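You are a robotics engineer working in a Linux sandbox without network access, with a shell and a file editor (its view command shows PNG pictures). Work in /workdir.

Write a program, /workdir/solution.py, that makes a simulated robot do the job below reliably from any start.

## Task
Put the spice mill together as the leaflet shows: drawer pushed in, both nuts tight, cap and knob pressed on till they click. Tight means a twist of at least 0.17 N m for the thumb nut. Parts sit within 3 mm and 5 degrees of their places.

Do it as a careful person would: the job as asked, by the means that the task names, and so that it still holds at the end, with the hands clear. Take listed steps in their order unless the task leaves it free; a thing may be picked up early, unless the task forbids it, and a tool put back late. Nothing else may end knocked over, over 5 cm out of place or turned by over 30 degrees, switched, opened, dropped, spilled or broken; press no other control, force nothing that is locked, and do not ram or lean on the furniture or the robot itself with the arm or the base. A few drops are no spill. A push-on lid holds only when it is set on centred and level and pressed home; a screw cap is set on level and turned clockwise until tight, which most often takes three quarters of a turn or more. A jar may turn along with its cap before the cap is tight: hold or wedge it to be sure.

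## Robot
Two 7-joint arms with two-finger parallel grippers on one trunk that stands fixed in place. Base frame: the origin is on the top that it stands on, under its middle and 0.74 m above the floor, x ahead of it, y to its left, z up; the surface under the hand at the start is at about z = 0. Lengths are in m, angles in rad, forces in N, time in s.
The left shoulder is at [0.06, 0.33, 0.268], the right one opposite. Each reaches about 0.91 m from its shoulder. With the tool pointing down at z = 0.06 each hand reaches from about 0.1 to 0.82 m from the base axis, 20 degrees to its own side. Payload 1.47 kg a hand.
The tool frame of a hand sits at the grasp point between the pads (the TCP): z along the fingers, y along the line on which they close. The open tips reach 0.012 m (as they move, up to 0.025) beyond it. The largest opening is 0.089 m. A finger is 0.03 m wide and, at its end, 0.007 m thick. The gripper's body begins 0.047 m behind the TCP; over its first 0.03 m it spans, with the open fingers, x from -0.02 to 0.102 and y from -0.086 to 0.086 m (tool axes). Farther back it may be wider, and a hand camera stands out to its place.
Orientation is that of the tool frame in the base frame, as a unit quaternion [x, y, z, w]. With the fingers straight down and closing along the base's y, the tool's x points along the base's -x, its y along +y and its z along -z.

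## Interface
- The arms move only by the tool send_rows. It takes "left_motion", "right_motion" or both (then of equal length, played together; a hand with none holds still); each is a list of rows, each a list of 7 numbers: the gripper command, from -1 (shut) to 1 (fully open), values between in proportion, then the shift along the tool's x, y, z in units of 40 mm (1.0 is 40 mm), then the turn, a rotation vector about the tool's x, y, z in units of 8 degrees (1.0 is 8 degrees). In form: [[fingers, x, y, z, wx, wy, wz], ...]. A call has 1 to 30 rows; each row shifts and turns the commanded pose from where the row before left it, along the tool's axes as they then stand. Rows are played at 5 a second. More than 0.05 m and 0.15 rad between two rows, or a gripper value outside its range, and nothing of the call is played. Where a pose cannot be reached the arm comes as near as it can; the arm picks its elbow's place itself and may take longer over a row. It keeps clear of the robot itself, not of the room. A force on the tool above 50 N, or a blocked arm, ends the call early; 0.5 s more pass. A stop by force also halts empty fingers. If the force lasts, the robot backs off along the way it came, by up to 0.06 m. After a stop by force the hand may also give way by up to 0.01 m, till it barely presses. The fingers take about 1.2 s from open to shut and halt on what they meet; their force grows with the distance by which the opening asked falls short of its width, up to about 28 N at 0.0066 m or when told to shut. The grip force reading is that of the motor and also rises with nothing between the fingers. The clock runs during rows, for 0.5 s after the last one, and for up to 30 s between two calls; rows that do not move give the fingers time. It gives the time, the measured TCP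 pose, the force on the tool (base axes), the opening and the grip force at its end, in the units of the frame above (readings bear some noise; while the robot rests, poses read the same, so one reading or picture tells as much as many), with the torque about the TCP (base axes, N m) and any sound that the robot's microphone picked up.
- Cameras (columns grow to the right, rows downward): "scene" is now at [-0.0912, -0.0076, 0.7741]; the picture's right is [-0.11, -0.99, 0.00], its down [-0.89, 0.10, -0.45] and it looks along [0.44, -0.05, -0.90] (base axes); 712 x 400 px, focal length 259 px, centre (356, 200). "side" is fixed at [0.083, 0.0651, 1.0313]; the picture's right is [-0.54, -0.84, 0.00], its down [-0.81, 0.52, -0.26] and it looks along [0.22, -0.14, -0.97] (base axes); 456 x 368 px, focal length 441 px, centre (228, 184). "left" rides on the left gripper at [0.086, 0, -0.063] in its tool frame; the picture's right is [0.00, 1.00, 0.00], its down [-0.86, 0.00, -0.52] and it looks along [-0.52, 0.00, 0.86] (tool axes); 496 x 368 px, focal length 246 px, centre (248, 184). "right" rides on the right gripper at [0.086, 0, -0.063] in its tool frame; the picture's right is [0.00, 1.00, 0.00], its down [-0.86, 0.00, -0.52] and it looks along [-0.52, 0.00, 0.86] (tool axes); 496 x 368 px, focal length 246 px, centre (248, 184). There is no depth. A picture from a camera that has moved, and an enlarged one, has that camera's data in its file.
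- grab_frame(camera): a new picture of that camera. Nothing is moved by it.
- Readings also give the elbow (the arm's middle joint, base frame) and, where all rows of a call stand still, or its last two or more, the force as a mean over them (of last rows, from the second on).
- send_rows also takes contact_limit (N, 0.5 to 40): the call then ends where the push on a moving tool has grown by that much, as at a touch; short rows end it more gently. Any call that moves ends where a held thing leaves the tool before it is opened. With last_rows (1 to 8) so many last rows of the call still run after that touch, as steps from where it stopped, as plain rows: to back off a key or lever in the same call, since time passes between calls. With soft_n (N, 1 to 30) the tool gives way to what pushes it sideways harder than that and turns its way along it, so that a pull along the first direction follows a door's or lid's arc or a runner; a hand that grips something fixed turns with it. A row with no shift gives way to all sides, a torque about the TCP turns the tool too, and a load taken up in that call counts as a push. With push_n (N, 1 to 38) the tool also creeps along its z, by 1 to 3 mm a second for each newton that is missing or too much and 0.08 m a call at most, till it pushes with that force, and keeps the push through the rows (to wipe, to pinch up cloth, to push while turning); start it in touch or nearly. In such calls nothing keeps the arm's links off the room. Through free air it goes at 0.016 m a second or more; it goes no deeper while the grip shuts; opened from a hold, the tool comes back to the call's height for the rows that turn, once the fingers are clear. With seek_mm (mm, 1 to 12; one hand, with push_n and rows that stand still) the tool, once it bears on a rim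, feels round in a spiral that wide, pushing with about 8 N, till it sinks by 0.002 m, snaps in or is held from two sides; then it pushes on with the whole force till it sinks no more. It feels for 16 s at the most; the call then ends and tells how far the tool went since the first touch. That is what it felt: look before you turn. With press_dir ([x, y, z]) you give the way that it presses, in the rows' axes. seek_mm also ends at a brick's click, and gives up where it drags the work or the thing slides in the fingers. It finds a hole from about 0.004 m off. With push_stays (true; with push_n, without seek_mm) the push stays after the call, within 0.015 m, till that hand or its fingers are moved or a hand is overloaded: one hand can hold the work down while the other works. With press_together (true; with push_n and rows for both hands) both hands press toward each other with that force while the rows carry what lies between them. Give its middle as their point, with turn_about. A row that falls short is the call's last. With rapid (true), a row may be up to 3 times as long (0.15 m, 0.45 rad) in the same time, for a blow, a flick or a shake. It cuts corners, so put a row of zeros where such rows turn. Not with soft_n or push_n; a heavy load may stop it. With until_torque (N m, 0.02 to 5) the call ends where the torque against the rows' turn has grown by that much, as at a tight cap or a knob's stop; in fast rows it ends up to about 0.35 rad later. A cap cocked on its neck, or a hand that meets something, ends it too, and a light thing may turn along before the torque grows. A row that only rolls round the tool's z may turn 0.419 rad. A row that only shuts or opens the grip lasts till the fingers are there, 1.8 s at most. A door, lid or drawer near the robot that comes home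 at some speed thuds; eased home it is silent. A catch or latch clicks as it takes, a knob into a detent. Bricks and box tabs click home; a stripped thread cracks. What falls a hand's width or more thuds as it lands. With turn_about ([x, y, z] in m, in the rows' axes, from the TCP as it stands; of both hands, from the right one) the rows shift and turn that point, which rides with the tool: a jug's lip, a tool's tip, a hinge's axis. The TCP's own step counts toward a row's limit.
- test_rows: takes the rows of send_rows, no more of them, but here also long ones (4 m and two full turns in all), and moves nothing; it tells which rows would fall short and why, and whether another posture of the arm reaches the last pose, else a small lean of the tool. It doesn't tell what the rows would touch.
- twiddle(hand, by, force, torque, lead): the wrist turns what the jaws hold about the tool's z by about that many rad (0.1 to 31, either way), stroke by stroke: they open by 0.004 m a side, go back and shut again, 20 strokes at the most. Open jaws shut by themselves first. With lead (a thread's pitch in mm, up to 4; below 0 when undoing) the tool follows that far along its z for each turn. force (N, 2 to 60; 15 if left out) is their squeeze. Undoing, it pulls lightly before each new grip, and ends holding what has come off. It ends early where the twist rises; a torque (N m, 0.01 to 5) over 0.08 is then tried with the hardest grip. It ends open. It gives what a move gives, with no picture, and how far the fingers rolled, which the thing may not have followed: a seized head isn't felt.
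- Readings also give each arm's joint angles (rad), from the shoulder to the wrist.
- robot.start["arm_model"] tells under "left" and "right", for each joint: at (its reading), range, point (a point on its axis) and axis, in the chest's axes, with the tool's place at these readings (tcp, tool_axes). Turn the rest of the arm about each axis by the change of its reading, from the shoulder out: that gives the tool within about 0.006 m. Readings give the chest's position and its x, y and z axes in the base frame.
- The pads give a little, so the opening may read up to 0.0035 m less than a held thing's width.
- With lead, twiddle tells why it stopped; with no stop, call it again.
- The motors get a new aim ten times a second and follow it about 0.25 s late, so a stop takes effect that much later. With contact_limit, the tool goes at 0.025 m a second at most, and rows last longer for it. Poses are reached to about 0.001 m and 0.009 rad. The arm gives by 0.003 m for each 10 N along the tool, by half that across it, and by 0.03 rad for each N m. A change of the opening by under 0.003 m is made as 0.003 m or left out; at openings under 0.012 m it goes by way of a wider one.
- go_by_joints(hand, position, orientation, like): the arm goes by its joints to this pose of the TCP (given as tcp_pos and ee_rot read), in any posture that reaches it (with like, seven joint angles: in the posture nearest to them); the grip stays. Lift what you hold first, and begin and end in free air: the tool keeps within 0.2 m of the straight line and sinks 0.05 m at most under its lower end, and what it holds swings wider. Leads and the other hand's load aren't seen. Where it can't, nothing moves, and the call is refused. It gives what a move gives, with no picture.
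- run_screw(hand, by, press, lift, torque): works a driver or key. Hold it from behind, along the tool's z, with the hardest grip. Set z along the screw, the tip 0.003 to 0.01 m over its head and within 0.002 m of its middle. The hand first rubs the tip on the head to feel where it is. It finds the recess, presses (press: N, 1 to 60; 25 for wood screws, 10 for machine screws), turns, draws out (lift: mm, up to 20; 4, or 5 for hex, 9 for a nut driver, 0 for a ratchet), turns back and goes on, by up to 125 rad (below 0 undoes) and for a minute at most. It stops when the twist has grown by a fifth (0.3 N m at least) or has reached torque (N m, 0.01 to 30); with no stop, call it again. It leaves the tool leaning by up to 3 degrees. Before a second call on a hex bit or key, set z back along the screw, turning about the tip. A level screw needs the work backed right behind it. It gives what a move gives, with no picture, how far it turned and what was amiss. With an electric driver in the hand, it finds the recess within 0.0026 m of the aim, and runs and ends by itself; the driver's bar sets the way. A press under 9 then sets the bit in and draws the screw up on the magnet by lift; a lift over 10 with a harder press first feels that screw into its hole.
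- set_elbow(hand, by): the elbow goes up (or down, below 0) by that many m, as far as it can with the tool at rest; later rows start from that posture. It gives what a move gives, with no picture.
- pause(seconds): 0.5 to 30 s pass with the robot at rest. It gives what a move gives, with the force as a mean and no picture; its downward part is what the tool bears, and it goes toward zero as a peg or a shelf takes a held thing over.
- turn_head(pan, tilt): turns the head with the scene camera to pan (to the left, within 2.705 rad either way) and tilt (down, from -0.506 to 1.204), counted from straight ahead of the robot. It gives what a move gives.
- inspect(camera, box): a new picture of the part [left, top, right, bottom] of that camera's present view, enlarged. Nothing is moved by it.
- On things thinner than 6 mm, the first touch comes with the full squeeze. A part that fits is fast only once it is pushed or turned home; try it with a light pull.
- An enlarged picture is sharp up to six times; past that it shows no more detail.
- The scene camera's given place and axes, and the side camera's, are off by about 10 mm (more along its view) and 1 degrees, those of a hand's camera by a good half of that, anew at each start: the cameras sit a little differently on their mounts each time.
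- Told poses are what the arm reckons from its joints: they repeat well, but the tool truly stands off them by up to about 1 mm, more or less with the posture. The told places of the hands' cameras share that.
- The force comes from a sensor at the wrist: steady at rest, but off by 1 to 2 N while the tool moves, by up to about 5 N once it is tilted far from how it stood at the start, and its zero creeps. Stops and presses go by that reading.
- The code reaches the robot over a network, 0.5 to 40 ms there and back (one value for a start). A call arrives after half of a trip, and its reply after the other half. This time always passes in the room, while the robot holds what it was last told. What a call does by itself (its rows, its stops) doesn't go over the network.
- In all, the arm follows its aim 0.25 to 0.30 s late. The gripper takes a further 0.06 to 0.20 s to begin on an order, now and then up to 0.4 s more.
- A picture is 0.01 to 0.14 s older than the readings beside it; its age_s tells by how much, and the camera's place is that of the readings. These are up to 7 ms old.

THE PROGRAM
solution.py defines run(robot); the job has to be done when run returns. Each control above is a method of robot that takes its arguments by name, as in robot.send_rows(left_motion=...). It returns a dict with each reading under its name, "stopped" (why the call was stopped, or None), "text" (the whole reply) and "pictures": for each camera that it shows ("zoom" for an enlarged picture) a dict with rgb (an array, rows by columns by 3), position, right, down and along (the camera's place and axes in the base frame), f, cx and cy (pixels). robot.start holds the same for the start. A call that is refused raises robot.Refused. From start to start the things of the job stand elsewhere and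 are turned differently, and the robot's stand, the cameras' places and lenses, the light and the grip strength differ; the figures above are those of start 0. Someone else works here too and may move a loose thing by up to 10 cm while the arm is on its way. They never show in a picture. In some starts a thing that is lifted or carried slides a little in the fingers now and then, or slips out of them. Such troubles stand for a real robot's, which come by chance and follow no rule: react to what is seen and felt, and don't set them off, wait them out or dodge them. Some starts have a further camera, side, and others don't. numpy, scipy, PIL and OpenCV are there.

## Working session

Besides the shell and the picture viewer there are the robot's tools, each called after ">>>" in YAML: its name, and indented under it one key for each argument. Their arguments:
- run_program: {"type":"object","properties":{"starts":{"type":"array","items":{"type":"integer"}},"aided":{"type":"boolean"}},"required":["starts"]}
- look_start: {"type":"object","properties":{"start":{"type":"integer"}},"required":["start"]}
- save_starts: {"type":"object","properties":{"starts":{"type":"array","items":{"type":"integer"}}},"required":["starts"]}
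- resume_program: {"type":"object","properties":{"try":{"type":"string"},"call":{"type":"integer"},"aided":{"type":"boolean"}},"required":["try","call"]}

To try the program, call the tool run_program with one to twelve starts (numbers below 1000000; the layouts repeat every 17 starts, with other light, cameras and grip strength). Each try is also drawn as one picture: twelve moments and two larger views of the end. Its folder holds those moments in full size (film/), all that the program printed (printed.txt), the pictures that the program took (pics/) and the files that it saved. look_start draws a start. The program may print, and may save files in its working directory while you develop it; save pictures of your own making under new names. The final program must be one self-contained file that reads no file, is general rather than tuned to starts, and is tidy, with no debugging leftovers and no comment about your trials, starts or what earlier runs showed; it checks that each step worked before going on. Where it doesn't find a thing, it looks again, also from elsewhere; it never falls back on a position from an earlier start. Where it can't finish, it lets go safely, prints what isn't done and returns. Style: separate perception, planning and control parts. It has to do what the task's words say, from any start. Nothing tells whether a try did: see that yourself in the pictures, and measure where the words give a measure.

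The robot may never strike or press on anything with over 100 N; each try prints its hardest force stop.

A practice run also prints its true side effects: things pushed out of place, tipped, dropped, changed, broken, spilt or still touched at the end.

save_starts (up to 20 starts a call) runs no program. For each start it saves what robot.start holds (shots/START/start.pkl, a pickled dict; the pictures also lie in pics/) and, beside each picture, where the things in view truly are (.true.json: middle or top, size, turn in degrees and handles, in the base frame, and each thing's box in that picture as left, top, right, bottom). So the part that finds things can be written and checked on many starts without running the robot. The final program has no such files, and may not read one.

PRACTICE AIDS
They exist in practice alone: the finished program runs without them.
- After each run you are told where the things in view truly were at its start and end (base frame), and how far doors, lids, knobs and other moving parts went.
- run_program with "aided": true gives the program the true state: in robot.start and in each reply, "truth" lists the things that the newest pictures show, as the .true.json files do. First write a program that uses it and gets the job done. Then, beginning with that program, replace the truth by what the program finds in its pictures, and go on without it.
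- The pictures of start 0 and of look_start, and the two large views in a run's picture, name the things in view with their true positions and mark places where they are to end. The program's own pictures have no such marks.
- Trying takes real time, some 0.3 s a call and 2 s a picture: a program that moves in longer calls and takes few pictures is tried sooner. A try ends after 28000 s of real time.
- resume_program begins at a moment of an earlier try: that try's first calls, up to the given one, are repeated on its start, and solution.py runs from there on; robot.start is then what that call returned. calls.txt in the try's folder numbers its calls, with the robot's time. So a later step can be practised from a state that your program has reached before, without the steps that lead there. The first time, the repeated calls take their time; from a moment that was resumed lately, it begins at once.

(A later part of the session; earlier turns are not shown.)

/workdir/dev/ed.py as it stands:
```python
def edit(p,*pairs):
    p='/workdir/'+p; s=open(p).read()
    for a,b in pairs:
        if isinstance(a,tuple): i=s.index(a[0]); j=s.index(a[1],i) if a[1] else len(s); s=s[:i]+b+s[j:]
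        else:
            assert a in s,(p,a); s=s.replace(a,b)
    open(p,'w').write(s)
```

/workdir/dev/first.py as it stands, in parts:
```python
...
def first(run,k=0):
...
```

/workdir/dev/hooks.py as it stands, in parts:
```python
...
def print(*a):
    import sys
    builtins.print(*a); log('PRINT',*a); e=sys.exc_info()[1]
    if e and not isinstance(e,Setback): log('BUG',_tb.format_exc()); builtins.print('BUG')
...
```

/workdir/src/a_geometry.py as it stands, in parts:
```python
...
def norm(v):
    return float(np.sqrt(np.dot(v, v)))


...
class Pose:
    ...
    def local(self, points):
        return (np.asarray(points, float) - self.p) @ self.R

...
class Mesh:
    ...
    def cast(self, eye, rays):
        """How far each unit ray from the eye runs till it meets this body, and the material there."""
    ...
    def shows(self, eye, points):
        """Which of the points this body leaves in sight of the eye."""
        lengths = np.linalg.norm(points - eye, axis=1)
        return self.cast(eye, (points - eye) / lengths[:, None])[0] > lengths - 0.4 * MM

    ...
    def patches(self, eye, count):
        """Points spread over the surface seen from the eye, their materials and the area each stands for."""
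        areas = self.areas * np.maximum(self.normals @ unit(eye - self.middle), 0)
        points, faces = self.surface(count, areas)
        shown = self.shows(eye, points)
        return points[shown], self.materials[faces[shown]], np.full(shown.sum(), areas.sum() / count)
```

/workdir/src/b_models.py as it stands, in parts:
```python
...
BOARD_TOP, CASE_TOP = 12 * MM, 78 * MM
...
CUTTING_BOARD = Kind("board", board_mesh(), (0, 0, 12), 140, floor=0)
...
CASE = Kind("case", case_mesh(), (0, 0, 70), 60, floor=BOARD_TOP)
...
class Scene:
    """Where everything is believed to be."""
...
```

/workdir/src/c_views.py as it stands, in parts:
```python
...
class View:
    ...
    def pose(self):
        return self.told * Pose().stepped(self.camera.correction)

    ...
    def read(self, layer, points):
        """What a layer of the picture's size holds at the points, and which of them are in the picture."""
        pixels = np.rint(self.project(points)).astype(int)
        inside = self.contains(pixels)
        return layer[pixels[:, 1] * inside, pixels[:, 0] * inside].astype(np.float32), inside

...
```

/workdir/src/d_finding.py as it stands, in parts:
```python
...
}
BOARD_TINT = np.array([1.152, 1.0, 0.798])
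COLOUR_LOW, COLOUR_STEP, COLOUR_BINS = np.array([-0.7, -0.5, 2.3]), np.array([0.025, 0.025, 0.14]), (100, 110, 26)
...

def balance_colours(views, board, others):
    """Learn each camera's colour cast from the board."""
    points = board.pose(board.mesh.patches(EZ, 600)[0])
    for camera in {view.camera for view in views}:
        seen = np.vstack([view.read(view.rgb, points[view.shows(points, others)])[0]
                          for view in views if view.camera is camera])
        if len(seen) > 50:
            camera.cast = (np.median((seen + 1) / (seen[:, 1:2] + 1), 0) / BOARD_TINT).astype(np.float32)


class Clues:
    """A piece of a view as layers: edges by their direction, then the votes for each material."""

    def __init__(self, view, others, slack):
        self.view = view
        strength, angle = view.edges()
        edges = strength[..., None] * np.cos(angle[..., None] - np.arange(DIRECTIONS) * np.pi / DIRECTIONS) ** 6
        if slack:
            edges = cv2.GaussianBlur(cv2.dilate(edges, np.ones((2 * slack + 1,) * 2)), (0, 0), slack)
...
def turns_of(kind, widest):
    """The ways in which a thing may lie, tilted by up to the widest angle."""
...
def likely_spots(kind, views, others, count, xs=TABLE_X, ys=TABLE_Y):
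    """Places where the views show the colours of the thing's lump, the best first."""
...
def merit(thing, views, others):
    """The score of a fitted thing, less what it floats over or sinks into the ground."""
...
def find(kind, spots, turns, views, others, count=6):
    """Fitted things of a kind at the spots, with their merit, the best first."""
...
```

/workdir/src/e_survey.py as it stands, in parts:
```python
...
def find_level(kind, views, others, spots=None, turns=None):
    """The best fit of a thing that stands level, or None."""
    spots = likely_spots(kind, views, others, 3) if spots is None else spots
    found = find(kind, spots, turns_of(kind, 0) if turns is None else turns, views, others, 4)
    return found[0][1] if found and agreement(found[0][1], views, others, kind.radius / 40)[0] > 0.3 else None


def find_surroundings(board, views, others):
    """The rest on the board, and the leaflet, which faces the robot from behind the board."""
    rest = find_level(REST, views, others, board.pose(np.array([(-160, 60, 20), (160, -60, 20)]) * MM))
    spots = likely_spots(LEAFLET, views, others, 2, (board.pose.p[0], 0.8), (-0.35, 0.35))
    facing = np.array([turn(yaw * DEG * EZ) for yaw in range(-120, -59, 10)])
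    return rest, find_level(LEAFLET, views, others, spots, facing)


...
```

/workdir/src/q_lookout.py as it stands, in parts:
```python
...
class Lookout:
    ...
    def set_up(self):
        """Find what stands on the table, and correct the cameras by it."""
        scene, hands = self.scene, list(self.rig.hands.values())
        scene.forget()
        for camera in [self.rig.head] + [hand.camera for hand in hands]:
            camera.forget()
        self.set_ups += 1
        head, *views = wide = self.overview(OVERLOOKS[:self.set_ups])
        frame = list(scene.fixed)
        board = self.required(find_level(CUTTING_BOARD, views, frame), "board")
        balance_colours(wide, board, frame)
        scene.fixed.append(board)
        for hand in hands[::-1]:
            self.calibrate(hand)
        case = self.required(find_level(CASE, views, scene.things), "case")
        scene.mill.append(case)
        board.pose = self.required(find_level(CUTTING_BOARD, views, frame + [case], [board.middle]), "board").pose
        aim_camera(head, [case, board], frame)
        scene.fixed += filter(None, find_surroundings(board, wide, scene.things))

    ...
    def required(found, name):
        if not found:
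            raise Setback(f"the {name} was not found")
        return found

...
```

```bash
cd /workdir && cat > /tmp/e.py <<'EOF'
exec(open('/workdir/dev/ed.py').read())
edit('src/d_finding.py',
('''BOARD_TINT = np.array([1.152, 1.0, 0.798])''','''BOARD_TINT, PEDESTAL_TINT = np.array([1.152, 1.0, 0.798]), np.array([1.03, 1.0, 0.98])'''),
(('def balance_colours','class Clues'),'''def balance_colours(views, things, tint, others):
    """Learn each camera's colour cast from things whose tint is known."""
    samples = {view.camera: [] for view in views}
    for view, thing in itertools.product(views, things):
        points = thing.pose(thing.mesh.patches(thing.pose.local(view.pose.p), 600)[0])
        seen = view.read(view.rgb, points[view.shows(points, others)])[0] + 1
        samples[view.camera] += [rgb / rgb[1] for rgb in seen if rgb.max() < 250]
    for camera, tints in samples.items():
        if len(tints) > 50:
            camera.cast = (np.median(tints, 0) / tint).astype(np.float32)


'''))
edit('src/e_survey.py',
('''def find_surroundings(''','''def find_board(views, frame):
    """The board, sought where its colour shows and all over the middle of the table, or None."""
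    balance_colours(views, frame[1:], PEDESTAL_TINT, [])
    middle = [np.array([x, y, BOARD_TOP]) for x in (0.25, 0.4) for y in (-0.1, 0.1)]
    return find_level(CUTTING_BOARD, views, frame, likely_spots(CUTTING_BOARD, views, frame, 3) + middle)


def find_surroundings('''))
edit('src/q_lookout.py',
('''        board = self.required(find_level(CUTTING_BOARD, views, frame), "board")
        balance_colours(wide, board, frame)
''','''        board = self.required(find_board(views, frame), "board")
        balance_colours(wide, [board], BOARD_TINT, frame)
'''))
EOF
python3 /tmp/e.py; cat > /tmp/a.py <<'EOF'
exec(open('/workdir/dev/first.py').read())
np.set_printoptions(precision=2,suppress=True,linewidth=200)
for run in sys.argv[1:]:
    V,tr=first(run); T={t['name'].split()[-1]:t for t in tr['things']}; fr=Scene().fixed; t0=time.time()
    b=find_board(V[1:],fr); c0=[v.camera.cast[[0,2]] for v in V[1:]]
    ms=[round(float(m),1) for m,t in find(CUTTING_BOARD,likely_spots(CUTTING_BOARD,V[1:],fr,3),turns_of(CUTTING_BOARD,0),V[1:],fr,4)]
    m=merit(b,V[1:],fr)
    balance_colours(V,[b],BOARD_TINT,fr); c1=[v.camera.cast[[0,2]] for v in V[1:]]
    cs=find(CASE,likely_spots(CASE,V[1:],fr+[b],3),turns_of(CASE,0),V[1:],fr+[b],4); c=cs[0][1]
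    print(run,f"board {norm(b.middle-T['board']['centre'])*1000:.0f} m{m:.1f}",ms,np.ravel(c0)/np.ravel(c1),f"case {norm(c.middle-T['case']['centre'])*1000:.0f}",[(round(float(m),1),round(norm(t.middle-c.middle)*1000)) for m,t in cs],f'{time.time()-t0:.0f}s',flush=True)
EOF
ls runs | grep -E "^(033|039|053)" | xargs -P 2 -n 15 python3 /tmp/a.py
```

```text
039_start8 board 5 m19.9 [19.9, 19.4, 18.3, 18.3] [0.99 0.97 1.   0.97] case 4 [(48.5, 0), (45.4, 0), (45.1, 0), (45.1, 0)] 6s
033_start0 board 7 m18.4 [18.4, 18.0, 17.4, 16.0] [0.99 1.03 1.   1.01] case 5 [(28.4, 0), (27.6, 8), (26.2, 7), (24.8, 2)] 6s
039_start9 board 6 m16.3 [16.2, 16.1, 15.9, 15.6] [0.99 1.   1.01 0.99] case 1 [(32.1, 0), (29.8, 4), (27.0, 5), (-0.1, 4)] 5s
033_start12 board 4 m20.8 [20.6, 20.6, 20.6, 20.3] [1.   0.98 1.02 0.97] case 2 [(42.6, 0), (42.5, 0), (40.6, 5), (40.6, 5)] 5s
053_start51 board 6 m18.6 [18.6, 18.5, 17.9, 17.8] [1. 1. 1. 1.] case 3 [(41.4, 0), (39.2, 3), (38.6, 4), (1.0, 4)] 5s
033_start14 board 5 m22.5 [22.5, 22.5, 22.1, 22.1] [1.01 1.01 1.   1.01] case 2 [(49.3, 0), (47.9, 1), (47.5, 0), (47.4, 0)] 5s
053_start52 board 6 m22.5 [22.5, 22.5, 21.6, 21.3] [1.01 0.98 1.02 0.97] case 3 [(55.7, 0), (55.6, 0), (53.8, 0), (53.8, 0)] 7s
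033_start16 board 9 m18.7 [19.4, 18.7, 18.5, 18.0] [0.97 1.04 0.98 1.02] case 6 [(51.9, 0), (51.8, 0), (49.6, 1), (49.5, 1)] 7s
053_start53 board 4 m22.2 [22.3, 22.2, 21.9, 21.9] [0.98 1.02 0.98 1.03] case 4 [(40.8, 0), (39.4, 1), (38.5, 4), (37.8, 7)] 8s
033_start2 board 8 m20.3 [21.1, 20.3, 20.0, 20.0] [1.01 0.99 1.01 0.98] case 2 [(34.2, 0), (30.6, 1), (4.2, 37), (0.4, 5)] 10s
053_start54 board 9 m22.2 [22.2, 21.8, 21.8, 19.6] [0.97 1.02 0.98 1.02] case 6 [(46.7, 0), (46.3, 0), (42.3, 0), (41.9, 0)] 10s
033_start3 board 8 m20.0 [20.0, 19.5, 19.0, 17.9] [0.98 1.   1.   0.99] case 2 [(32.9, 0), (32.4, 3), (31.3, 3), (30.8, 3)] 10s
053_start55 board 9 m22.4 [22.4, 22.4, 22.0, 22.0] [1.01 1.   1.01 1.  ] case 8 [(43.5, 0), (43.5, 0), (40.6, 0), (40.5, 0)] 9s
033_start6 board 9 m21.2 [21.2, 21.2, 21.1, 21.1] [1.01 1.   1.01 0.99] case 3 [(47.6, 0), (45.8, 1), (43.1, 1), (43.0, 1)] 8s
053_start56 board 7 m15.7 [15.6, 15.2, 15.0, 13.9] [1.01 0.99 1.02 0.99] case 11 [(24.7, 0), (24.6, 0), (24.5, 0), (24.4, 0)] 9s
033_start7 board 8 m17.2 [17.2, 17.0, 14.6, 14.5] [1.   1.01 1.   1.  ] case 5 [(34.9, 0), (33.1, 0), (32.6, 4), (30.1, 5)] 9s
039_start1 board 10 m15.7 [15.7, 15.7, 15.4, 15.4] [0.99 1.   1.01 0.98] case 8 [(33.9, 0), (29.2, 6), (29.1, 6), (29.0, 6)] 7s
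053_start58 board 8 m18.3 [18.3, 18.1, 17.9, 17.8] [1.   0.99 1.   1.  ] case 8 [(31.9, 0), (31.9, 0), (31.6, 3), (31.0, 3)] 8s
053_start59 board 6 m19.1 [19.1, 19.1, 18.4, 17.5] [1.01 0.97 1.02 0.96] case 2 [(41.3, 0), (41.3, 0), (40.5, 0), (40.5, 0)] 6s
039_start10 board 12 m17.4 [17.4, 16.5, 15.8, 15.4] [0.99 1.02 1.01 0.99] case 10 [(21.7, 0), (20.3, 4), (18.4, 7), (13.8, 7)] 7s
053_start60 board 6 m20.2 [20.2, 20.2, 20.2, 20.2] [1.01 0.99 1.02 0.98] case 6 [(44.1, 0), (44.1, 0), (42.7, 0), (42.7, 0)] 7s
039_start11 board 5 m19.2 [19.2, 19.2, 18.9, 17.3] [0.99 1.01 1.   1.  ] case 5 [(44.1, 0), (42.8, 1), (42.7, 0), (42.3, 1)] 7s
039_start13 board 5 m19.8 [19.8, 19.7, 19.7, 18.1] [1.   0.99 1.01 0.99] case 7 [(48.3, 0), (48.3, 0), (40.8, 6), (40.7, 6)] 5s
053_start61 board 8 m20.3 [20.3, 20.3, 20.3, 19.0] [1.   1.   1.02 0.97] case 8 [(32.4, 0), (32.0, 13), (31.7, 13), (31.6, 4)] 8s
039_start15 board 6 m17.0 [17.6, 16.9, 16.1, 11.4] [0.98 1.01 0.99 1.01] case 5 [(35.6, 0), (35.2, 3), (35.0, 3), (34.4, 0)] 6s
053_start62 board 10 m19.4 [19.4, 18.9, 18.9, 18.6] [0.98 1.02 0.99 1.  ] case 7 [(42.9, 0), (40.4, 2), (40.2, 3), (39.3, 3)] 8s
039_start4 board 6 m20.5 [20.5, 20.5, 20.0, 20.0] [0.99 1.02 0.99 1.01] case 5 [(47.5, 0), (47.2, 2), (43.3, 0), (43.1, 2)] 6s
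053_start66 board 6 m18.2 [18.2, 18.2, 17.4, 13.6] [0.98 1.02 0.99 1.02] case 6 [(40.7, 0), (40.2, 1), (38.2, 1), (37.0, 1)] 7s
039_start5 board 6 m14.2 [14.8, 14.8, 14.2, 14.1] [0.99 1.02 1.01 0.99] case 3 [(33.7, 0), (33.5, 0), (32.5, 0), (32.3, 0)] 6s
```

```bash
cd /workdir && dev/L 053_start66 "STEP put the crank" 200 | head -60; echo ------; dev/L 053_start58 "STEP put the knob on" 200 | head -70
```

```text
[734 1139] STEP put the crank on cpu 191
[734 1139] gripping r t0 az79 o16 [313.3 -77. 178.3]
[740 1148] mill 0.68 moved [0.5 -1. -0.] E[0.1 -1.6 -0.5] dyaw 0.2
[742 1153] feel (4, 0.0035) free off [0.9 0.2 0.5] dF [0.1 0.1 -0.1]
[743 1155] shut 6.8 -101.0
[744 1156] roll 0.00 Mz 0.000 F [-5.2 0.5 1.] z 178.4 q7 -0.63
[758 1173] examine crank 0.68 at [345. -364.2 27.9] E[1. -0.2 2.9] tilt 2.1/0 dyaw 0.5 merit 50 4.0s
[758 1173] plan mount w22 take(r t2 az47 o38 [317.4 -393.7 43.5]) leave(r t0 az-11 o34 [313.8 -78. 179.]) c2.1 7.3s
[764 1191] confirm crank 0.71 at [344.6 -363.8 28.2] E[0.6 0.2 3.2] tilt 1.5/0 dyaw -0.1 len 343 moved [-0.4 0.4 0.3]
[767 1198] shut 22.1
[775 1206] load crank 0.74 at [352.7 -84.4 228.9] E[-0.3 -0.4 -0.1] tilt 1.2/2 dyaw -0.6 moved [-0.6 -0.3 3.6] [0.4 -1.1 0.]
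[777 1208] mill 0.67 moved [0.3 1.2 -0.1] E[0.4 -0.4 -0.5] dyaw 0.2
[779 1213] feel (3.0,) touch off [0.1 -0.1 17.9] dF [-0.7 0. 0.2]
[782 1216] feel (3.0,) touch off [0.3 0.1 13.5] dF [0.5 -0.4 0.2]
[785 1219] feel (3.0,) touch off [0.3 -0.1 12.7] dF [0.2 -0.1 0.]
[788 1222] feel (3.0,) touch off [-0.4 -0.3 13.2] dF [-0.1 0.1 0.2]
[791 1225] feel (3.0,) touch off [0.2 -0.2 3.6] dF [-0.2 -0.2 1.5]
[804 1241] mill 0.57 moved [-0.1 0.7 -0.] E[0.2 0.3 -0.5] dyaw 0.1 1.4s
[804 1241] inspect crank 0.71 case-frame [1.2 -0.5 141.1] E[0.2 0. 2.4] tilt 3.6/4 dyaw -0.7
[804 1241] inspect spindle 0.71 case-frame [0.3 -0.1 51.] E[-0.4 0.8 -0.5] tilt 0.4/1 yaw -100.0
[815 1255] mill 0.50 moved [0.5 0.3 0.2] E[0.7 0.7 -0.5] dyaw 0.3 1.4s
[815 1255] inspect crank 0.75 case-frame [0.7 -1. 140.3] E[0.3 0.4 1.6] tilt 3.5/4 dyaw -0.4
[815 1255] inspect spindle 0.75 case-frame [0.3 -0.1 51.] E[0.4 1.5 -0.5] tilt 0.5/1 yaw -100.0
[815 1255] PRINT Trying to put the crank on: the crank is not seen at its place.
[848 1281] gripping None
[848 1281] PRINT Trying to put the crank on: there is no room for the hand.
[878 1302] gripping None
[878 1302] PRINT Trying to put the crank on: there is no room for the hand.
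[910 1324] gripping None
[910 1324] PRINT Trying to put the crank on: there is no room for the hand.
[939 1344] gripping None
[939 1344] PRINT Trying to put the crank on: there is no room for the hand.
[969 1363] gripping None
[969 1363] PRINT Trying to put the crank on: there is no room for the hand.
[974 1371] PRINT Not done: put the crank on; put the cap on; press the cap till it clicks; put the knob on; press the knob till it clicks
[974 1371] END cpu 224
------
[943 1502] STEP put the knob on cpu 485
[959 1524] examine knob 0.83 at [78.4 172.3 13.5] E[0.4 -0.7 0.5] tilt 78.7/79 merit 31 2.6s
[959 1524] plan mount w30 take(r t64 az-174 o46 [105.8 175. 29.9]) leave(r t15 az44 o42 [461.6 74.4 205.4]) c3.7 12.6s
[972 1560] confirm knob 0.84 at [78.2 173.2 13.7] E[0.2 0.2 0.7] tilt 79.1/79 len 167 moved [-0.2 0.9 0.1]
[975 1566] shut 29.2
[982 1576] load knob 0.80 at [453.9 66.6 244.5] E[0.9 0.6 0.5] tilt 0.7/1 moved [-0.7 0.2 -1.3] [-0. -0.4 -0.1]
[984 1578] mill 0.81 moved [-0.1 -0.1 -0.2] E[-0.2 -0.5 -0.4] dyaw -0.1
[986 1584] feel (2,) touch off [0.7 0.2 11.6] dF [1.2 0.2 0.8]
[989 1588] feel (2,) touch off [0.1 1. 12.7] dF [0.2 -0.3 0.6]
[991 1590] feel (2,) free off [-1.3 -0.9 -0.8] dF [-0.6 0.1 0.1]
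[992 1591] feel (2,) touch off [0.5 -0.6 12.3] dF [-0.1 -0.1 0.8]
[994 1592] feel (2,) free off [-1. 0.3 -0.] dF [0.1 -0.1 0.1]
[995 1593] feel (2,) touch off [-1.1 0.2 13.3] dF [0.3 0.1 0.3]
[998 1596] feel (2,) touch off [0.5 -0.2 13.4] dF [1.3 0.2 1.1]
[1000 1598] feel (2,) free off [-0.7 0.6 -0.6] dF [0. 0. 0.]
[1001 1599] feel (2,) touch off [-0.2 -0.1 13.] dF [1.2 0. 1.2]
[1004 1602] feel (2,) touch off [0.2 0.6 11.2] dF [-0.1 -0.2 -0.2]
[1007 1605] feel (2,) touch off [0.5 -0.9 11.7] dF [2.1 0.5 0.8]
[1009 1607] feel (2,) touch off [-1. 0.5 -0.4] dF [-1.4 -0.4 -0.1]
[1010 1608] feel (2,) touch off [-0.3 0.9 11.9] dF [-0.5 -0.2 -0.2]
[1013 1610] feel (2,) touch off [0.4 -0. 12.4] dF [0.7 0.2 1.2]
[1015 1612] feel (2,) free off [-1.3 -0.3 -0.1] dF [-0.8 -0.2 -0.1]
[1016 1613] feel (2,) touch off [-0.4 -0. 12.6] dF [1.4 0.5 1.7]
[1018 1615] feel (2,) free off [0.1 -1.1 -0.2] dF [1.2 0.2 0.1]
[1019 1616] feel (2,) touch off [0.3 0.1 12.6] dF [-0.8 -0.3 1.2]
[1021 1618] feel (2,) free off [-0.6 -0.8 -0.1] dF [0. 0. 0.]
[1022 1619] feel (2,) touch off [-0.5 -0.4 13.1] dF [0.5 0.1 1.]
[1025 1622] feel (2,) touch off [-0.1 0.1 2.2] dF [0.2 0.1 -0.2]
[1038 1637] mill 0.69 moved [0.5 0. 0.2] E[0.3 -0.5 -0.4] dyaw 0.0 1.7s
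[1038 1637] inspect knob 0.28 case-frame [82.7 -0.8 149.9] E[-2.4 -1.1 9.] tilt 1.0/3
[1038 1637] inspect crank 0.28 case-frame [1.7 -0.2 138.8] E[0.5 -0.8 0.4] tilt 3.3/3 dyaw 0.5
[1048 1652] mill 0.80 moved [0. 0.3 -0.] E[0.3 -0.3 -0.4] dyaw 0.0 1.7s
[1048 1652] inspect knob 0.51 case-frame [82.9 -1. 146.9] E[-2.1 -1.1 6.] tilt 0.7/3
[1048 1652] inspect crank 0.51 case-frame [1.7 -0.1 139.] E[0.6 -0.6 0.1] tilt 3.8/3 dyaw 0.4
[1048 1652] PRINT Trying to put the knob on: the knob is not seen at its place.
[1137 1762] examine knob 0.17 at [-88.4 296.5 21.9] E[-544.4 228.5 -151.1] tilt 126.8/3 merit -3 4.9s
[1224 1883] examine knob 0.31 at [255.1 -631.4 18.6] E[-200.9 -699.4 -154.4] tilt 58.0/3 merit 8 5.3s
[1349 1992] PRINT Trying to put the knob on: the knob was not found.
[1508 2189] examine knob 0.26 at [263.9 -638.1 21.3] E[-192.1 -706.1 -151.7] tilt 127.2/3 merit 8 4.7s
[1585 2306] examine knob 0.17 at [-88.2 244.2 22.9] E[-544.2 176.2 -150.1] tilt 22.3/3 merit -0 6.0s
[1662 2421] examine knob 0.23 at [-92. 239.6 23.6] E[-548. 171.6 -149.4] tilt 39.5/3 merit 3 6.0s
[1662 2421] PRINT Trying to put the knob on: the knob was not found.
[1777 2587] examine knob 0.26 at [264.1 -638. 21.2] E[-191.9 -706. -151.8] tilt 127.7/3 merit 8 3.7s
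[1919 2762] examine knob 0.20 at [-92.3 238.1 22.4] E[-548.3 170.1 -150.6] tilt 40.5/3 merit 4 4.1s
[1919 2762] PRINT Trying to put the knob on: the knob was not found.
[2037 2900] examine knob 0.30 at [264.9 -638.5 20.4] E[-191.1 -706.5 -152.6] tilt 125.0/3 merit 9 4.1s
[2115 3006] examine knob 0.20 at [-91.2 237.5 25.5] E[-547.2 169.5 -147.5] tilt 31.0/3 merit 2 3.7s
[2177 3050] PRINT Trying to put the knob on: the knob was not found.
[2264 3156] examine knob 0.29 at [253. -630.9 18.4] E[-203. -698.9 -154.6] tilt 58.2/3 merit 8 4.1s
[2418 3354] examine knob 0.23 at [-91.8 240.4 22.3] E[-547.8 172.4 -150.7] tilt 36.1/3 merit 3 3.3s
[2495 3461] examine knob 0.24 at [-92.2 237.1 24.4] E[-548.2 169.1 -148.6] tilt 34.5/3 merit 2 3.8s
[2495 3461] PRINT Trying to put the knob on: the knob was not found.
[2501 3478] PRINT Not done: put the knob on; press the knob till it clicks
[2501 3478] END cpu 3326
```

```bash
cd /workdir && sed -n 139,225p src/b_models.py; grep -h "inspect" runs/053_start*/log.txt | grep -E "crank|knob|cap|wheel" | cut -c1-150 | sort -k4,4 | awk '{$1="";$2=""; print}' | head -90
```

```text
CUTTING_BOARD = Kind("board", board_mesh(), (0, 0, 12), 140, floor=0)
REST = Kind("rest", rest_mesh(), (0, 0, 8), 20, is_round=True, floor=BOARD_TOP)
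LEAFLET = Kind("leaflet", leaflet_mesh(), (0, 70, 132), 140, floor=0)
CASE = Kind("case", case_mesh(), (0, 0, 70), 60, floor=BOARD_TOP)
DRAWER = Kind("drawer", drawer_mesh(), (0, 44, 20), 42)
SPINDLE = Kind("spindle", spindle_mesh(), (0, 0, 15), 14, is_round=True)
RING = Kind("burr ring", ring_mesh(), (0, 0, 16), 24, is_round=True)
HOPPER = Kind("hopper", hopper_mesh(), (0, 0, 28), 34)
NUT = Kind("thumb nut", nut_mesh(), (0, 0, 14), 11, is_round=True)
WHEEL = Kind("setting wheel", wheel_mesh(), (0, 0, 4), 15, is_round=True)
CRANK = Kind("crank", crank_mesh(), (0, 0, 6), 11)
CAP = Kind("cap", cap_mesh(), (0, 0, 8), 10, is_round=True)
KNOB = Kind("knob", knob_mesh(), (0, 0, 28), 14, is_round=True)


class Thing:
    """A mesh at a pose."""

    def __init__(self, mesh, pose, kind=None):
        self.mesh, self.pose, self.kind = mesh, pose, kind

    @classmethod
    def of(cls, kind, pose):
        return cls(kind.mesh, pose, kind)

    @property
    def middle(self):
        return self.pose(self.mesh.middle)

    @property
    def corners(self):
        return self.pose(self.mesh.corners)

    @property
    def cloud(self):
        return self.pose(self.mesh.cloud)


def met_behind(eye, points, things):
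    """For the rays from the eye to the points: how far behind them a thing is met, and its material."""
    rays = units(points - eye)
    lengths, materials = np.full(len(rays), np.inf), np.full(len(rays), -1)
    for thing in things:
        met, material = thing.mesh.cast(thing.pose.local(eye), rays @ thing.pose.R)
        materials[met < lengths] = material[met < lengths]
        lengths = np.minimum(lengths, met)
    return lengths - np.linalg.norm(points - eye, axis=1), materials


def ground(points, things, inset=0.0):
    """The height of what bears loose things under each point; what is within the inset of an edge is not borne."""
    height = np.zeros(np.shape(points)[:-1])
    for thing in things:
        if thing.kind in (CUTTING_BOARD, REST, CASE):
            x, y = np.moveaxis((points[..., :2] - thing.pose.p[:2]) @ thing.pose.R[:2, :2], -1, 0)
            half_x, half_y, top = thing.mesh.corners.max(0) - [inset, inset, 0]
            over = np.hypot(x, y) < half_x if thing.kind.is_round else (abs(x) < half_x) & (abs(y) < half_y)
            height = np.maximum(height, over * (thing.kind.floor + min(top, CASE_TOP)))
    return height


class Seat:
    """The place of a part in the case's frame, and the way by which it comes in from free air; in mm.

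    A part that has to be pushed, turned or pressed home is first set on short of its place.
    """

    def __init__(self, kind, place, way, short=(0, 0, 0), yaws=(0.0,)):
        self.kind, self.place, self.way, self.short = kind, *(np.array(v) * MM for v in (place, way, short))
        self.yaws = np.arange(24) * 15 * DEG if kind.is_round else yaws


# In the leaflet's order.
SEATS = [Seat(DRAWER, (0, -54.7, 9.5), (0, -108, 1.5), (0, -45, 1.5)),
         Seat(SPINDLE, (0, 0, 51), (0, 0, 35)),
         Seat(RING, (0, 0, 62), (0, 0, 106)),
         Seat(HOPPER, (0, 0, 78), (0, 0, 90), yaws=(0.0, np.pi)),
         Seat(NUT, (-74, 0, 83.7), (0, 0, 16), (0, 0, 6.6)),
         Seat(NUT, (74, 0, 83.7), (0, 0, 16), (0, 0, 6.6)),
         Seat(WHEEL, (0, 0, 129.5), (0, 0, 38)),
         Seat(CRANK, (0, 0, 137.5), (0, 0, 30)),
         Seat(CAP, (0, 0, 149.5), (0, 0, 18), (0, 0, 2.3)),
         Seat(KNOB, (82, 0, 143.3), (0, 0, 28), (0, 0, 3.5))]
CRANK_PIN, SPINDLE_SQUARE = np.array([82, 0, 5.8]) * MM, np.array([0, 0, 93]) * MM
DRAWER_KNOB, DRAWER_KNOB_WIDTH, SILL = np.array([0, -24.3, 21]) * MM, 20 * MM, np.array([0, -59.8, 9]) * MM


  inspect crank 0.28 case-frame [ 1.7 -0.2 138.8] E[ 0.5 -0.8 0.4] tilt 3.3/3 dyaw 0.5
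  inspect crank 0.51 case-frame [ 1.7 -0.1 139. ] E[ 0.6 -0.6 0.1] tilt 3.8/3 dyaw 0.4
  inspect crank 0.76 case-frame [ 1.5 1.1 139. ] E[-0.4 -1.6 0.7] tilt 3.0/3 dyaw -0.0
  inspect crank 0.84 case-frame [ 1.5 0.7 138.2] E[-0.4 -1.6 0.2] tilt 3.0/3 dyaw 0.3
  inspect crank 0.66 case-frame [ -0.1 -0.4 138.2] E[-0.6 0. 2.3] tilt 1.0/4 dyaw -1.3
  inspect crank 0.88 case-frame [ -0.1 0.1 138.8] E[ 0.1 0.7 -0.2] tilt 3.9/4 dyaw -0.1
  inspect crank 0.79 case-frame [ -0.2 0.1 138.5] E[-0.9 0.1 0.3] tilt 2.9/4 dyaw -0.1
  inspect crank 0.76 case-frame [ -0.2 0.9 138.5] E[-0.3 0.1 -0.1] tilt 3.3/4 dyaw 0.0
  inspect crank 0.62 case-frame [ 0.2 0.7 138.8] E[-0.2 0.1 1.8] tilt 1.5/4 dyaw 0.1
  inspect crank 0.87 case-frame [ 0.1 0.3 138.4] E[-0.5 0. -0.1] tilt 2.1/2 dyaw -0.1
  inspect crank 0.78 case-frame [ 0.2 -0.1 138.3] E[-0. 0.7 0.6] tilt 2.2/3 dyaw -0.6
  inspect crank 0.64 case-frame [ 0.8 -0.1 138.8] E[0.4 0.4 0.1] tilt 3.6/3 dyaw -0.4
  inspect crank 0.70 case-frame [ 0.3 0. 137.9] E[ 0.3 1. -0.7] tilt 4.1/3 dyaw 0.1
  inspect crank 0.89 case-frame [ 0.3 0. 138.2] E[-0.3 0.5 -0.3] tilt 1.9/2 dyaw -0.2
  inspect crank 0.90 case-frame [ 0.6 -0.2 138.3] E[-0.1 1.1 0.1] tilt 3.5/3 dyaw -0.2
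  inspect crank 0.71 case-frame [ 1.2 -0.5 141.1] E[0.2 0. 2.4] tilt 3.6/4 dyaw -0.7
  inspect crank 0.89 case-frame [ 1.1 -0.7 138.5] E[-0.6 -0.1 0.2] tilt 3.8/3 dyaw 0.4
  inspect crank 0.77 case-frame [ 0.2 1.4 138.9] E[-0.1 -0.4 1. ] tilt 2.5/3 dyaw -0.2
  inspect crank 0.75 case-frame [ 0.7 -1. 140.3] E[0.3 0.4 1.6] tilt 3.5/4 dyaw -0.4
  inspect crank 0.53 case-frame [ 1.5 0.1 137.9] E[-0.4 1. 3. ] tilt 0.4/5 dyaw -0.1
  inspect crank 0.82 case-frame [ 0.2 0.1 138.8] E[-0.6 0.1 1. ] tilt 2.8/3 dyaw -0.7
  inspect crank 0.83 case-frame [ 0.7 1.4 138.6] E[-0.1 -0.6 0.4] tilt 1.3/2 dyaw -0.3
  inspect crank 0.84 case-frame [ 0.6 0.4 138.3] E[-0.3 -0.2 0.4] tilt 2.9/3 dyaw -0.4
  inspect crank 0.82 case-frame [ 0.5 -0.1 138.3] E[0.2 0.2 0. ] tilt 2.3/2 dyaw 0.4
  inspect crank 0.59 case-frame [ 0.8 0.6 138.3] E[-0.7 0.8 3.4] tilt 1.8/5 dyaw 0.2
  inspect crank 0.86 case-frame [ 0.8 0.9 138.2] E[-1. -0.6 0.6] tilt 2.6/2 dyaw -0.2
  inspect crank 0.63 case-frame [ 1.1 -0.3 138.4] E[0.3 0.1 3.1] tilt 0.2/4 dyaw -0.3
  inspect crank 0.79 case-frame [ 0.7 -0.1 138.7] E[-1. -1.7 -0.4] tilt 4.0/4 dyaw 0.2
  inspect crank 0.36 case-frame [ 1.6 0.6 138.3] E[-0.9 0. 0.8] tilt 2.4/3 dyaw 0.0
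  inspect crank 0.48 case-frame [ 0.3 0. 137.5] E[0. 1. 0.2] tilt 3.5/3 dyaw 0.1
  inspect crank 0.75 case-frame [ 2.3 0.6 138.8] E[ 0.4 -0.8 0.7] tilt 2.6/4 dyaw 0.4
  inspect crank 0.84 case-frame [ 0.2 0.5 138.4] E[0.8 0.7 0.4] tilt 4.2/3 dyaw 0.4
  inspect knob 0.28 case-frame [ 82.7 -0.8 149.9] E[-2.4 -1.1 9. ] tilt 1.0/3
  inspect knob 0.51 case-frame [ 82.9 -1. 146.9] E[-2.1 -1.1 6. ] tilt 0.7/3
  inspect knob 0.76 case-frame [ 83.3 0. 141.5] E[ 0.2 -1.1 0.5] tilt 3.4/3
  inspect knob 0.84 case-frame [ 83.1 -0.4 140.3] E[-0.5 -0.9 -0.7] tilt 3.2/3
  inspect knob 0.78 case-frame [ 82.5 -2.2 141.9] E[ 0. 1. -0.] tilt 2.4/3
  inspect knob 0.64 case-frame [ 82.7 -0. 141.2] E[0.4 0.1 0.1] tilt 3.1/3
  inspect knob 0.70 case-frame [ 83. 0.2 141.3] E[ 1. 0.6 -0.7] tilt 3.8/3
  inspect knob 0.89 case-frame [ 82.2 0.3 141.7] E[ 0.2 0.3 -0.3] tilt 2.1/2
  inspect knob 0.90 case-frame [ 82.6 -0.3 140.3] E[ 0.7 1.6 -0.8] tilt 3.4/3
  inspect knob 0.89 case-frame [ 83.3 -0.8 140.5] E[-0.8 0.3 -0.5] tilt 3.2/3
  inspect knob 0.77 case-frame [ 82.6 1.3 142.4] E[ 0.7 -0.3 0.4] tilt 2.2/3
  inspect knob 0.82 case-frame [ 82.7 0.9 142.2] E[-0.5 -0.6 0.3] tilt 2.0/3
  inspect knob 0.83 case-frame [ 82.1 1.3 142.3] E[0.8 0.4 0.4] tilt 2.0/2
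  inspect knob 0.84 case-frame [ 82.6 -1.1 142.2] E[-0.5 0.2 0.1] tilt 2.9/3
  inspect knob 0.82 case-frame [ 82.1 0.8 142. ] E[0.6 0.2 0. ] tilt 2.0/2
  inspect knob 0.86 case-frame [ 82.5 0.2 141.3] E[-0.1 0.2 0.2] tilt 2.4/2
  inspect knob 0.36 case-frame [ 84.7 0.9 147. ] E[0.9 0.5 6. ] tilt 1.8/3
  inspect knob 0.48 case-frame [ 81.7 2.5 146.4] E[1.8 2.8 4.3] tilt 1.1/3
  inspect knob 0.75 case-frame [ 83.7 0.9 140. ] E[-0.1 0.2 0. ] tilt 3.3/4
  inspect knob 0.84 case-frame [ 81.9 2. 141.6] E[0.1 1.5 0.5] tilt 2.5/3
  inspect setting wheel 0.77 case-frame [ -1.4 0.1 129.5] E[-0.1 0.6 -0.5] tilt 0.4/0
  inspect setting wheel 0.80 case-frame [ 0.2 0.6 129.2] E[-0.4 -0. -0.8] tilt 0.4/0
  inspect setting wheel 0.80 case-frame [ 0.9 -1.2 129.9] E[-0.1 -0.5 -0.1] tilt 0.2/0
  inspect setting wheel 0.71 case-frame [ -0.2 0.4 130.6] E[-0.8 -0.4 0.6] tilt 0.6/0
  inspect setting wheel 0.69 case-frame [ -0.3 0.7 130.4] E[-0.2 0.5 0.4] tilt 0.7/0
  inspect setting wheel 0.77 case-frame [ 0. -0.1 129.3] E[ 0.4 -0.2 -0.8] tilt 0.5/0
  inspect setting wheel 0.70 case-frame [ 1.4 0.3 131.6] E[ 0.1 -0.6 1.6] tilt 1.1/0
  inspect setting wheel 0.80 case-frame [ 0.3 1. 129.2] E[-0.5 0.6 -0.7] tilt 0.9/0
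  inspect setting wheel 0.73 case-frame [ -0.2 0.8 130.3] E[ 0. -0. 0.2]
  inspect setting wheel 0.80 case-frame [ 0.2 -0.5 129.2] E[ 0.3 0.4 -0.7] tilt 0.3/0
  inspect setting wheel 0.74 case-frame [ 1.5 -0.9 129.5] E[ 0.1 -0.5 -0.6] tilt 1.4/0
```

```bash
cd /workdir && sed -n 260,480p src/n_planner.py
```

```text
        return (self.setting_down(held.kind, side, grasp, True, spots, room)
                or self.setting_down(held.kind, side, grasp, False, spots, room))

    def shifting(self, thing, upright, sweep):
        """A transfer that leaves the thing on a free spot."""
        spots, rooms = self.free_spots(thing, sweep), self.rooms(self.scene.without(thing))

        def leaving(side, grasp):
            return self.setting_down(thing.kind, side, grasp, upright, spots, rooms[side])

        return self.transfer(thing, leaving, upright)

    def turning_over(self, thing, seat):
        """A transfer that lays a part on its side, pointing the way that suits its next move best."""
        first, before = self.shifting(thing, False, ()), thing.pose
        if not first:
            return None
        side, grasp = first.take.side, first.grasp
        spots, room = self.free_spots(thing, ()), self.rooms(self.scene.without(thing))[side]

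        def plan(yaw):
            leave = self.setting_down(thing.kind, side, grasp, False, spots, room, [yaw])
            if not leave:
                return None
            thing.pose = leave.tool * grasp.pose.inverse()
            thing.pose = thing.pose.raised((ground(thing.cloud, self.scene.fixed) - thing.cloud[:, 2]).max())
            direct = seat.kind is not NUT and self.mounting(thing, seat)
            sequel, thing.pose = direct or self.shifting(thing, True, ()), before
            leave.cost += sequel.cost + 3 * (not direct) if sequel else 20
            return Transfer(grasp, first.take, leave)

        return cheapest([(0, yaw) for yaw in np.arange(8) * 45 * DEG], plan) or first

    def at_a_pinch(self, plan):
        """What a planning function finds; if it finds nothing, what it finds when the hand may brush past things."""
        found = plan()
        if not found:
            self.leeway = 2 * MM
            found, self.leeway = plan(), 0.0
        return found

    def next_move(self, thing, seat):
        """The transfer that mounts a part, or else one that leaves it lying better for that."""
        return self.at_a_pinch(lambda: self.mounting(thing, seat) or self.shifting(thing, True, ())
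                               or self.turning_over(thing, seat))

    def rolling(self, thing):
        """A stroke of a shut finger's edge over a round part that lies on its side, toward where there is more room."""
        if not thing.kind.is_round or abs(thing.pose.R[2, 2]) > 0.5:
            return None
        rooms, top = self.rooms(self.scene.without(thing)), thing.cloud[:, 2].max()
        crest = np.r_[thing.cloud[thing.cloud[:, 2] > top - 1.5 * MM, :2].mean(0), top]
        across = 24 * MM * unit(cross(thing.pose.R[:, 2], EZ))
        stroke = max((across, -across), key=lambda by: rooms["left"].tree.query(crest + by)[0])

        def plan(side, R):
            edge = R @ [0, -np.sign(R[2, 1]) * 7 * MM, tip_reach(0)]
            take, leave = (self.stance(side, Pose(point - edge, R), LIFT, 0, rooms[side], (), [0])
                           for point in (crest, crest + stroke))
            return take and leave and Transfer(None, take, leave)

        turns = [turn(lean * DEG * unit(stroke)) @ pointing_down(azimuth(sense * stroke))
                 for lean in range(-60, 61, 10) for sense in (1, -1)]
        return cheapest([(self.strain(side, crest, R), side, R) for side in SIDES for R in turns], plan,
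                        is_sound=lambda transfer: self.has_route(transfer.take))

    def pushing(self, knob):
        """A transfer of the drawer's knob from where it is to where it belongs."""
        rooms, place = self.rooms(self.scene.fixed + [self.scene.case]), self.scene.place_of(SEATS[0])
        over = place.R @ [0, -8 * MM, tip_reach(DRAWER_KNOB_WIDTH) - 7 * MM]

        def plan(side, R):
            take, leave = (self.stance(side, Pose(point + over, R), LIFT, DRAWER_KNOB_WIDTH, rooms[side])
                           for point in (knob, place(DRAWER_KNOB + 1.5 * MM * EZ)))
            return take and leave and Transfer(None, take, leave)

        turns = [pointing_down(place.yaw + angle) for angle in (np.pi / 2, -np.pi / 2)]
        return cheapest([(self.strain(side, knob, R), side, R) for side in SIDES for R in turns], plan)

    def gripping(self, point, width, yaws, gripped, spares=(16 * MM, 8 * MM)):
        """The stance of an upright tool whose tips shut about a point, with the camera toward one of the yaws."""
        rooms = self.rooms(self.scene.without(*gripped))
        tools = [Pose(point + tip_reach(width) * EZ, pointing_down(yaw)) for yaw in yaws]

        def plan(side, tool):
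            return self.stance(side, tool, [0.02 * EZ, 0.06 * EZ], width, rooms[side], (), spares)

        return cheapest([(self.strain(side, tool.p, tool.R), side, tool) for side in SIDES for tool in tools], plan)

    def pinching(self, crank, knob):
        """The stance of a level tool with one finger under the crank's end and the other over the knob."""
        rooms, options = self.rooms(self.scene.without(crank, knob)), []
        frame = level(crank.pose.p, crank.pose.yaw)
        for side, angle, sense in itertools.product(SIDES, np.arange(-90, 91, 15) * DEG, (1, -1)):
            y, z = sense * EZ, -frame.R @ heading(angle)
            middle = frame([CRANK_PIN[0], 0, KNOB_STACK / 2 - MM]) - z * (tip_reach(KNOB_STACK) - 13 * MM)
            options.append((0.3 * angle ** 2, side, Pose(middle, np.c_[cross(y, z), y, z])))

        def plan(side, tool):
            way = [-tool.R[:, 2] * 0.025, -tool.R[:, 2] * 0.055, -tool.R[:, 2] * 0.055 + 0.09 * EZ]
            return self.stance(side, tool, way, KNOB_STACK, rooms[side], [crank, knob], [18 * MM])

        return cheapest(options, plan)

    def drawer_can_go_in(self, case):
        """Whether, with the case at a pose, a hand has room to put the drawer in and to pinch the knob on."""
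        trial = copy.copy(self)
        trial.scene = copy.copy(self.scene)
        trial.scene.mill, trial.scene.loose, trial.barred = [Thing.of(CASE, case)], [], []
        rooms = trial.seat_rooms()
        grasps = [Grasp(Pose((0, 0.014, 0.013 + tip_reach(0.08)), pointing_down(s * np.pi / 2)), 0.08) for s in (1, -1)]
        stances = [(grasp, trial.seating(SEATS[0], side, grasp, rooms[side])) for side in SIDES for grasp in grasps]
        return (any(stance and not self.in_the_way(self.sweep(stance, grasp.load(DRAWER)), self.scene.fixed)
                    for grasp, stance in stances)
                and trial.pinching(*(Thing.of(seat.kind, case * Pose(seat.place)) for seat in (SEATS[-3], SEATS[-1]))))

    def turning_case(self):
        """The stance in which the case is gripped to turn its front to the robot, and the sweep of that turn."""
        case, rooms = self.scene.case, self.rooms(self.scene.fixed)
        inward = unit((self.scene.first(CUTTING_BOARD).pose.p - case.pose.p) * EX)

        def plan(side, grasp, shift, angle):
            moved = case.pose.shifted(shift)
            path = [case.pose] + [moved.turned(angle * share * EZ) for share in np.linspace(0, 1, 19)]
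            tools = [pose * grasp.pose for pose in path]
            boxes = Boxes(grasp.width, grasp.load(CASE))
            sweep = [(tool, boxes) for tool in tools]
            if self.in_the_way(sweep, self.scene.fixed):
                return None
            stance = self.reach(side, tools[0], [0.02 * EZ, 0.07 * EZ], rooms[side])
            joints = stance and stance.joints
            for tool in tools:
                joints = joints if joints is None else self.chains[side].follow(tool, joints, swivel=0.0, margin=0.25)
            if joints is None or not self.drawer_can_go_in(path[-1]):
                return None
            stance.opening, stance.grasp, stance.sweep = grasp.width + 9 * MM, grasp, sweep
            return stance

        grasps = [Grasp(Pose((0, edge * 0.037, 0.067 + tip_reach(0.043)), pointing_down(camera)), 0.043)
                  for edge in (1, -1) for camera in (0, np.pi)]
        facing = wrap(-np.pi / 2 - case.pose.yaw)
        shifts = [inward * x + EY * y for x in (0, 0.015, 0.03, 0.045) for y in (0, 0.02, -0.02)]
        return cheapest([(10 * norm(shift) + 0.1 * abs(angle + off) + abs(off), side, grasp, shift, angle + off)
                         for side in SIDES for grasp in grasps for shift in shifts for off in (0, 0.5, -0.5)
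                         for angle in (facing, facing - np.sign(facing) * 2 * np.pi) if abs(angle) < 4], plan, 3)

    def over_board(self, side, along):
        """A stance in which the hand's camera sees its fingers against the board."""
        R, point = pointing_down(0, 25 * DEG), self.scene.first(CUTTING_BOARD).middle + [-0.02, SIDES[side] * along, 0]
        return self.reach(side, Pose(point + R @ unit(LENS) * 0.2, R), [], self.rooms(self.scene.things)[side])

    def viewpoint(self, thing, earlier, sides=SIDES):
        """A stance from which a hand's camera sees a thing well, and from elsewhere than the earlier eyes."""
        others, rooms = self.scene.without(thing), self.rooms(self.scene.things)
        boxes, middle = empty_hand(WIDEST), thing.middle
        points = thing.pose(thing.mesh.surface(30)[0])
        options = []
        for side, yaw, pitch, far in itertools.product(sides, np.arange(16) * np.pi / 8, (-12, 5, 22), (0, 0.07)):
            tool = looking_at(middle, max(0.19, 2.8 * thing.mesh.radius) + far, yaw, pitch * DEG)
            alike = max((unit(tool(LENS) - middle) @ unit(eye - middle) for eye in earlier), default=0)
            end_on = abs(tool.R @ SIGHT @ thing.pose.R[:, 2]) if thing.kind is CAP else 1
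            cost = 5 * far + 0.01 * pitch + 0.12 + 3 * max(alike, 0) ** 4 + 4 * max(0.6 - end_on, 0)
            options.append((cost + self.strain(side, tool.p, tool.R), side, tool))

        def plan(side, tool):
            if rooms[side].for_hand(tool, boxes, 20 * MM) <= 15 * MM:
                return None
            stance = self.reach(side, tool, [], rooms[side])
            if stance:
                stance.cost += 4 * (met_behind(tool(LENS), points, others)[0] < -2 * MM).mean()
            return stance

        return cheapest(options, plan, 20, self.has_route)

    def routes(self, side, joints, opening, load, stance, ignored=()):
        """Free routes to the start of a stance, direct ones first: how far up, the poses across, how far down."""
        chain, room = self.chains[side], Room(self.scene.without(*ignored) + self.arms[side])
        boxes = Boxes(opening, load)

        def rising(q):
            heights = {0: q}
            for rise in (0.04, 0.08, 0.14, 0.2):
                tool = chain.forward(heights[0])[0].raised(rise)
                q = chain.follow(tool, q, margin=0.03)
                if q is None or room.for_hand(tool, empty_hand(opening)) < 0 or room.for_arm(chain, q) < 0:
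                    break
                heights[rise] = q
            return heights

        def across(a, b):
            steps, tools = int(max(np.abs(b - a)[:4].max() / 0.03, np.abs(b - a).max() / 0.06)) + 2, []
            for k in range(1, steps):
                q = a + (b - a) * k / steps
                tools.append(chain.forward(q)[0])
                needed = min(15 * MM, 2 * MM * (min(k, steps - k) - 1))
                if room.for_hand(tools[-1], boxes, 20 * MM) < needed or room.for_arm(chain, q) < 0:
                    return None
            return tools

        def legs(starts, ends):
            for up, down in sorted(itertools.product(starts, ends), key=sum):
                if tools := across(starts[up], ends[down]):
                    yield up, tools, down

        here, there = rising(joints), rising(stance.joints)
        for up, tools, down in itertools.islice(legs(here, there), 2):
            yield up, tools + [stance.start.raised(down)], down
        for hub in self.hubs[side]:
            hub = {0: np.r_[hub[:6], (joints[6] + stance.joints[6]) / 2]}
            for up, first, _ in itertools.islice(legs(here, hub), 1):
                for _, second, down in itertools.islice(legs(hub, there), 1):
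                    yield up, first + second + [stance.start.raised(down)], down

    def has_route(self, stance, load=None, ignored=()):
        """Whether the arm can get from its rest to a stance."""
        rest = self.rests[stance.side]
        return any(self.routes(stance.side, rest.joints, stance.opening or WIDEST, load, stance, ignored))
```

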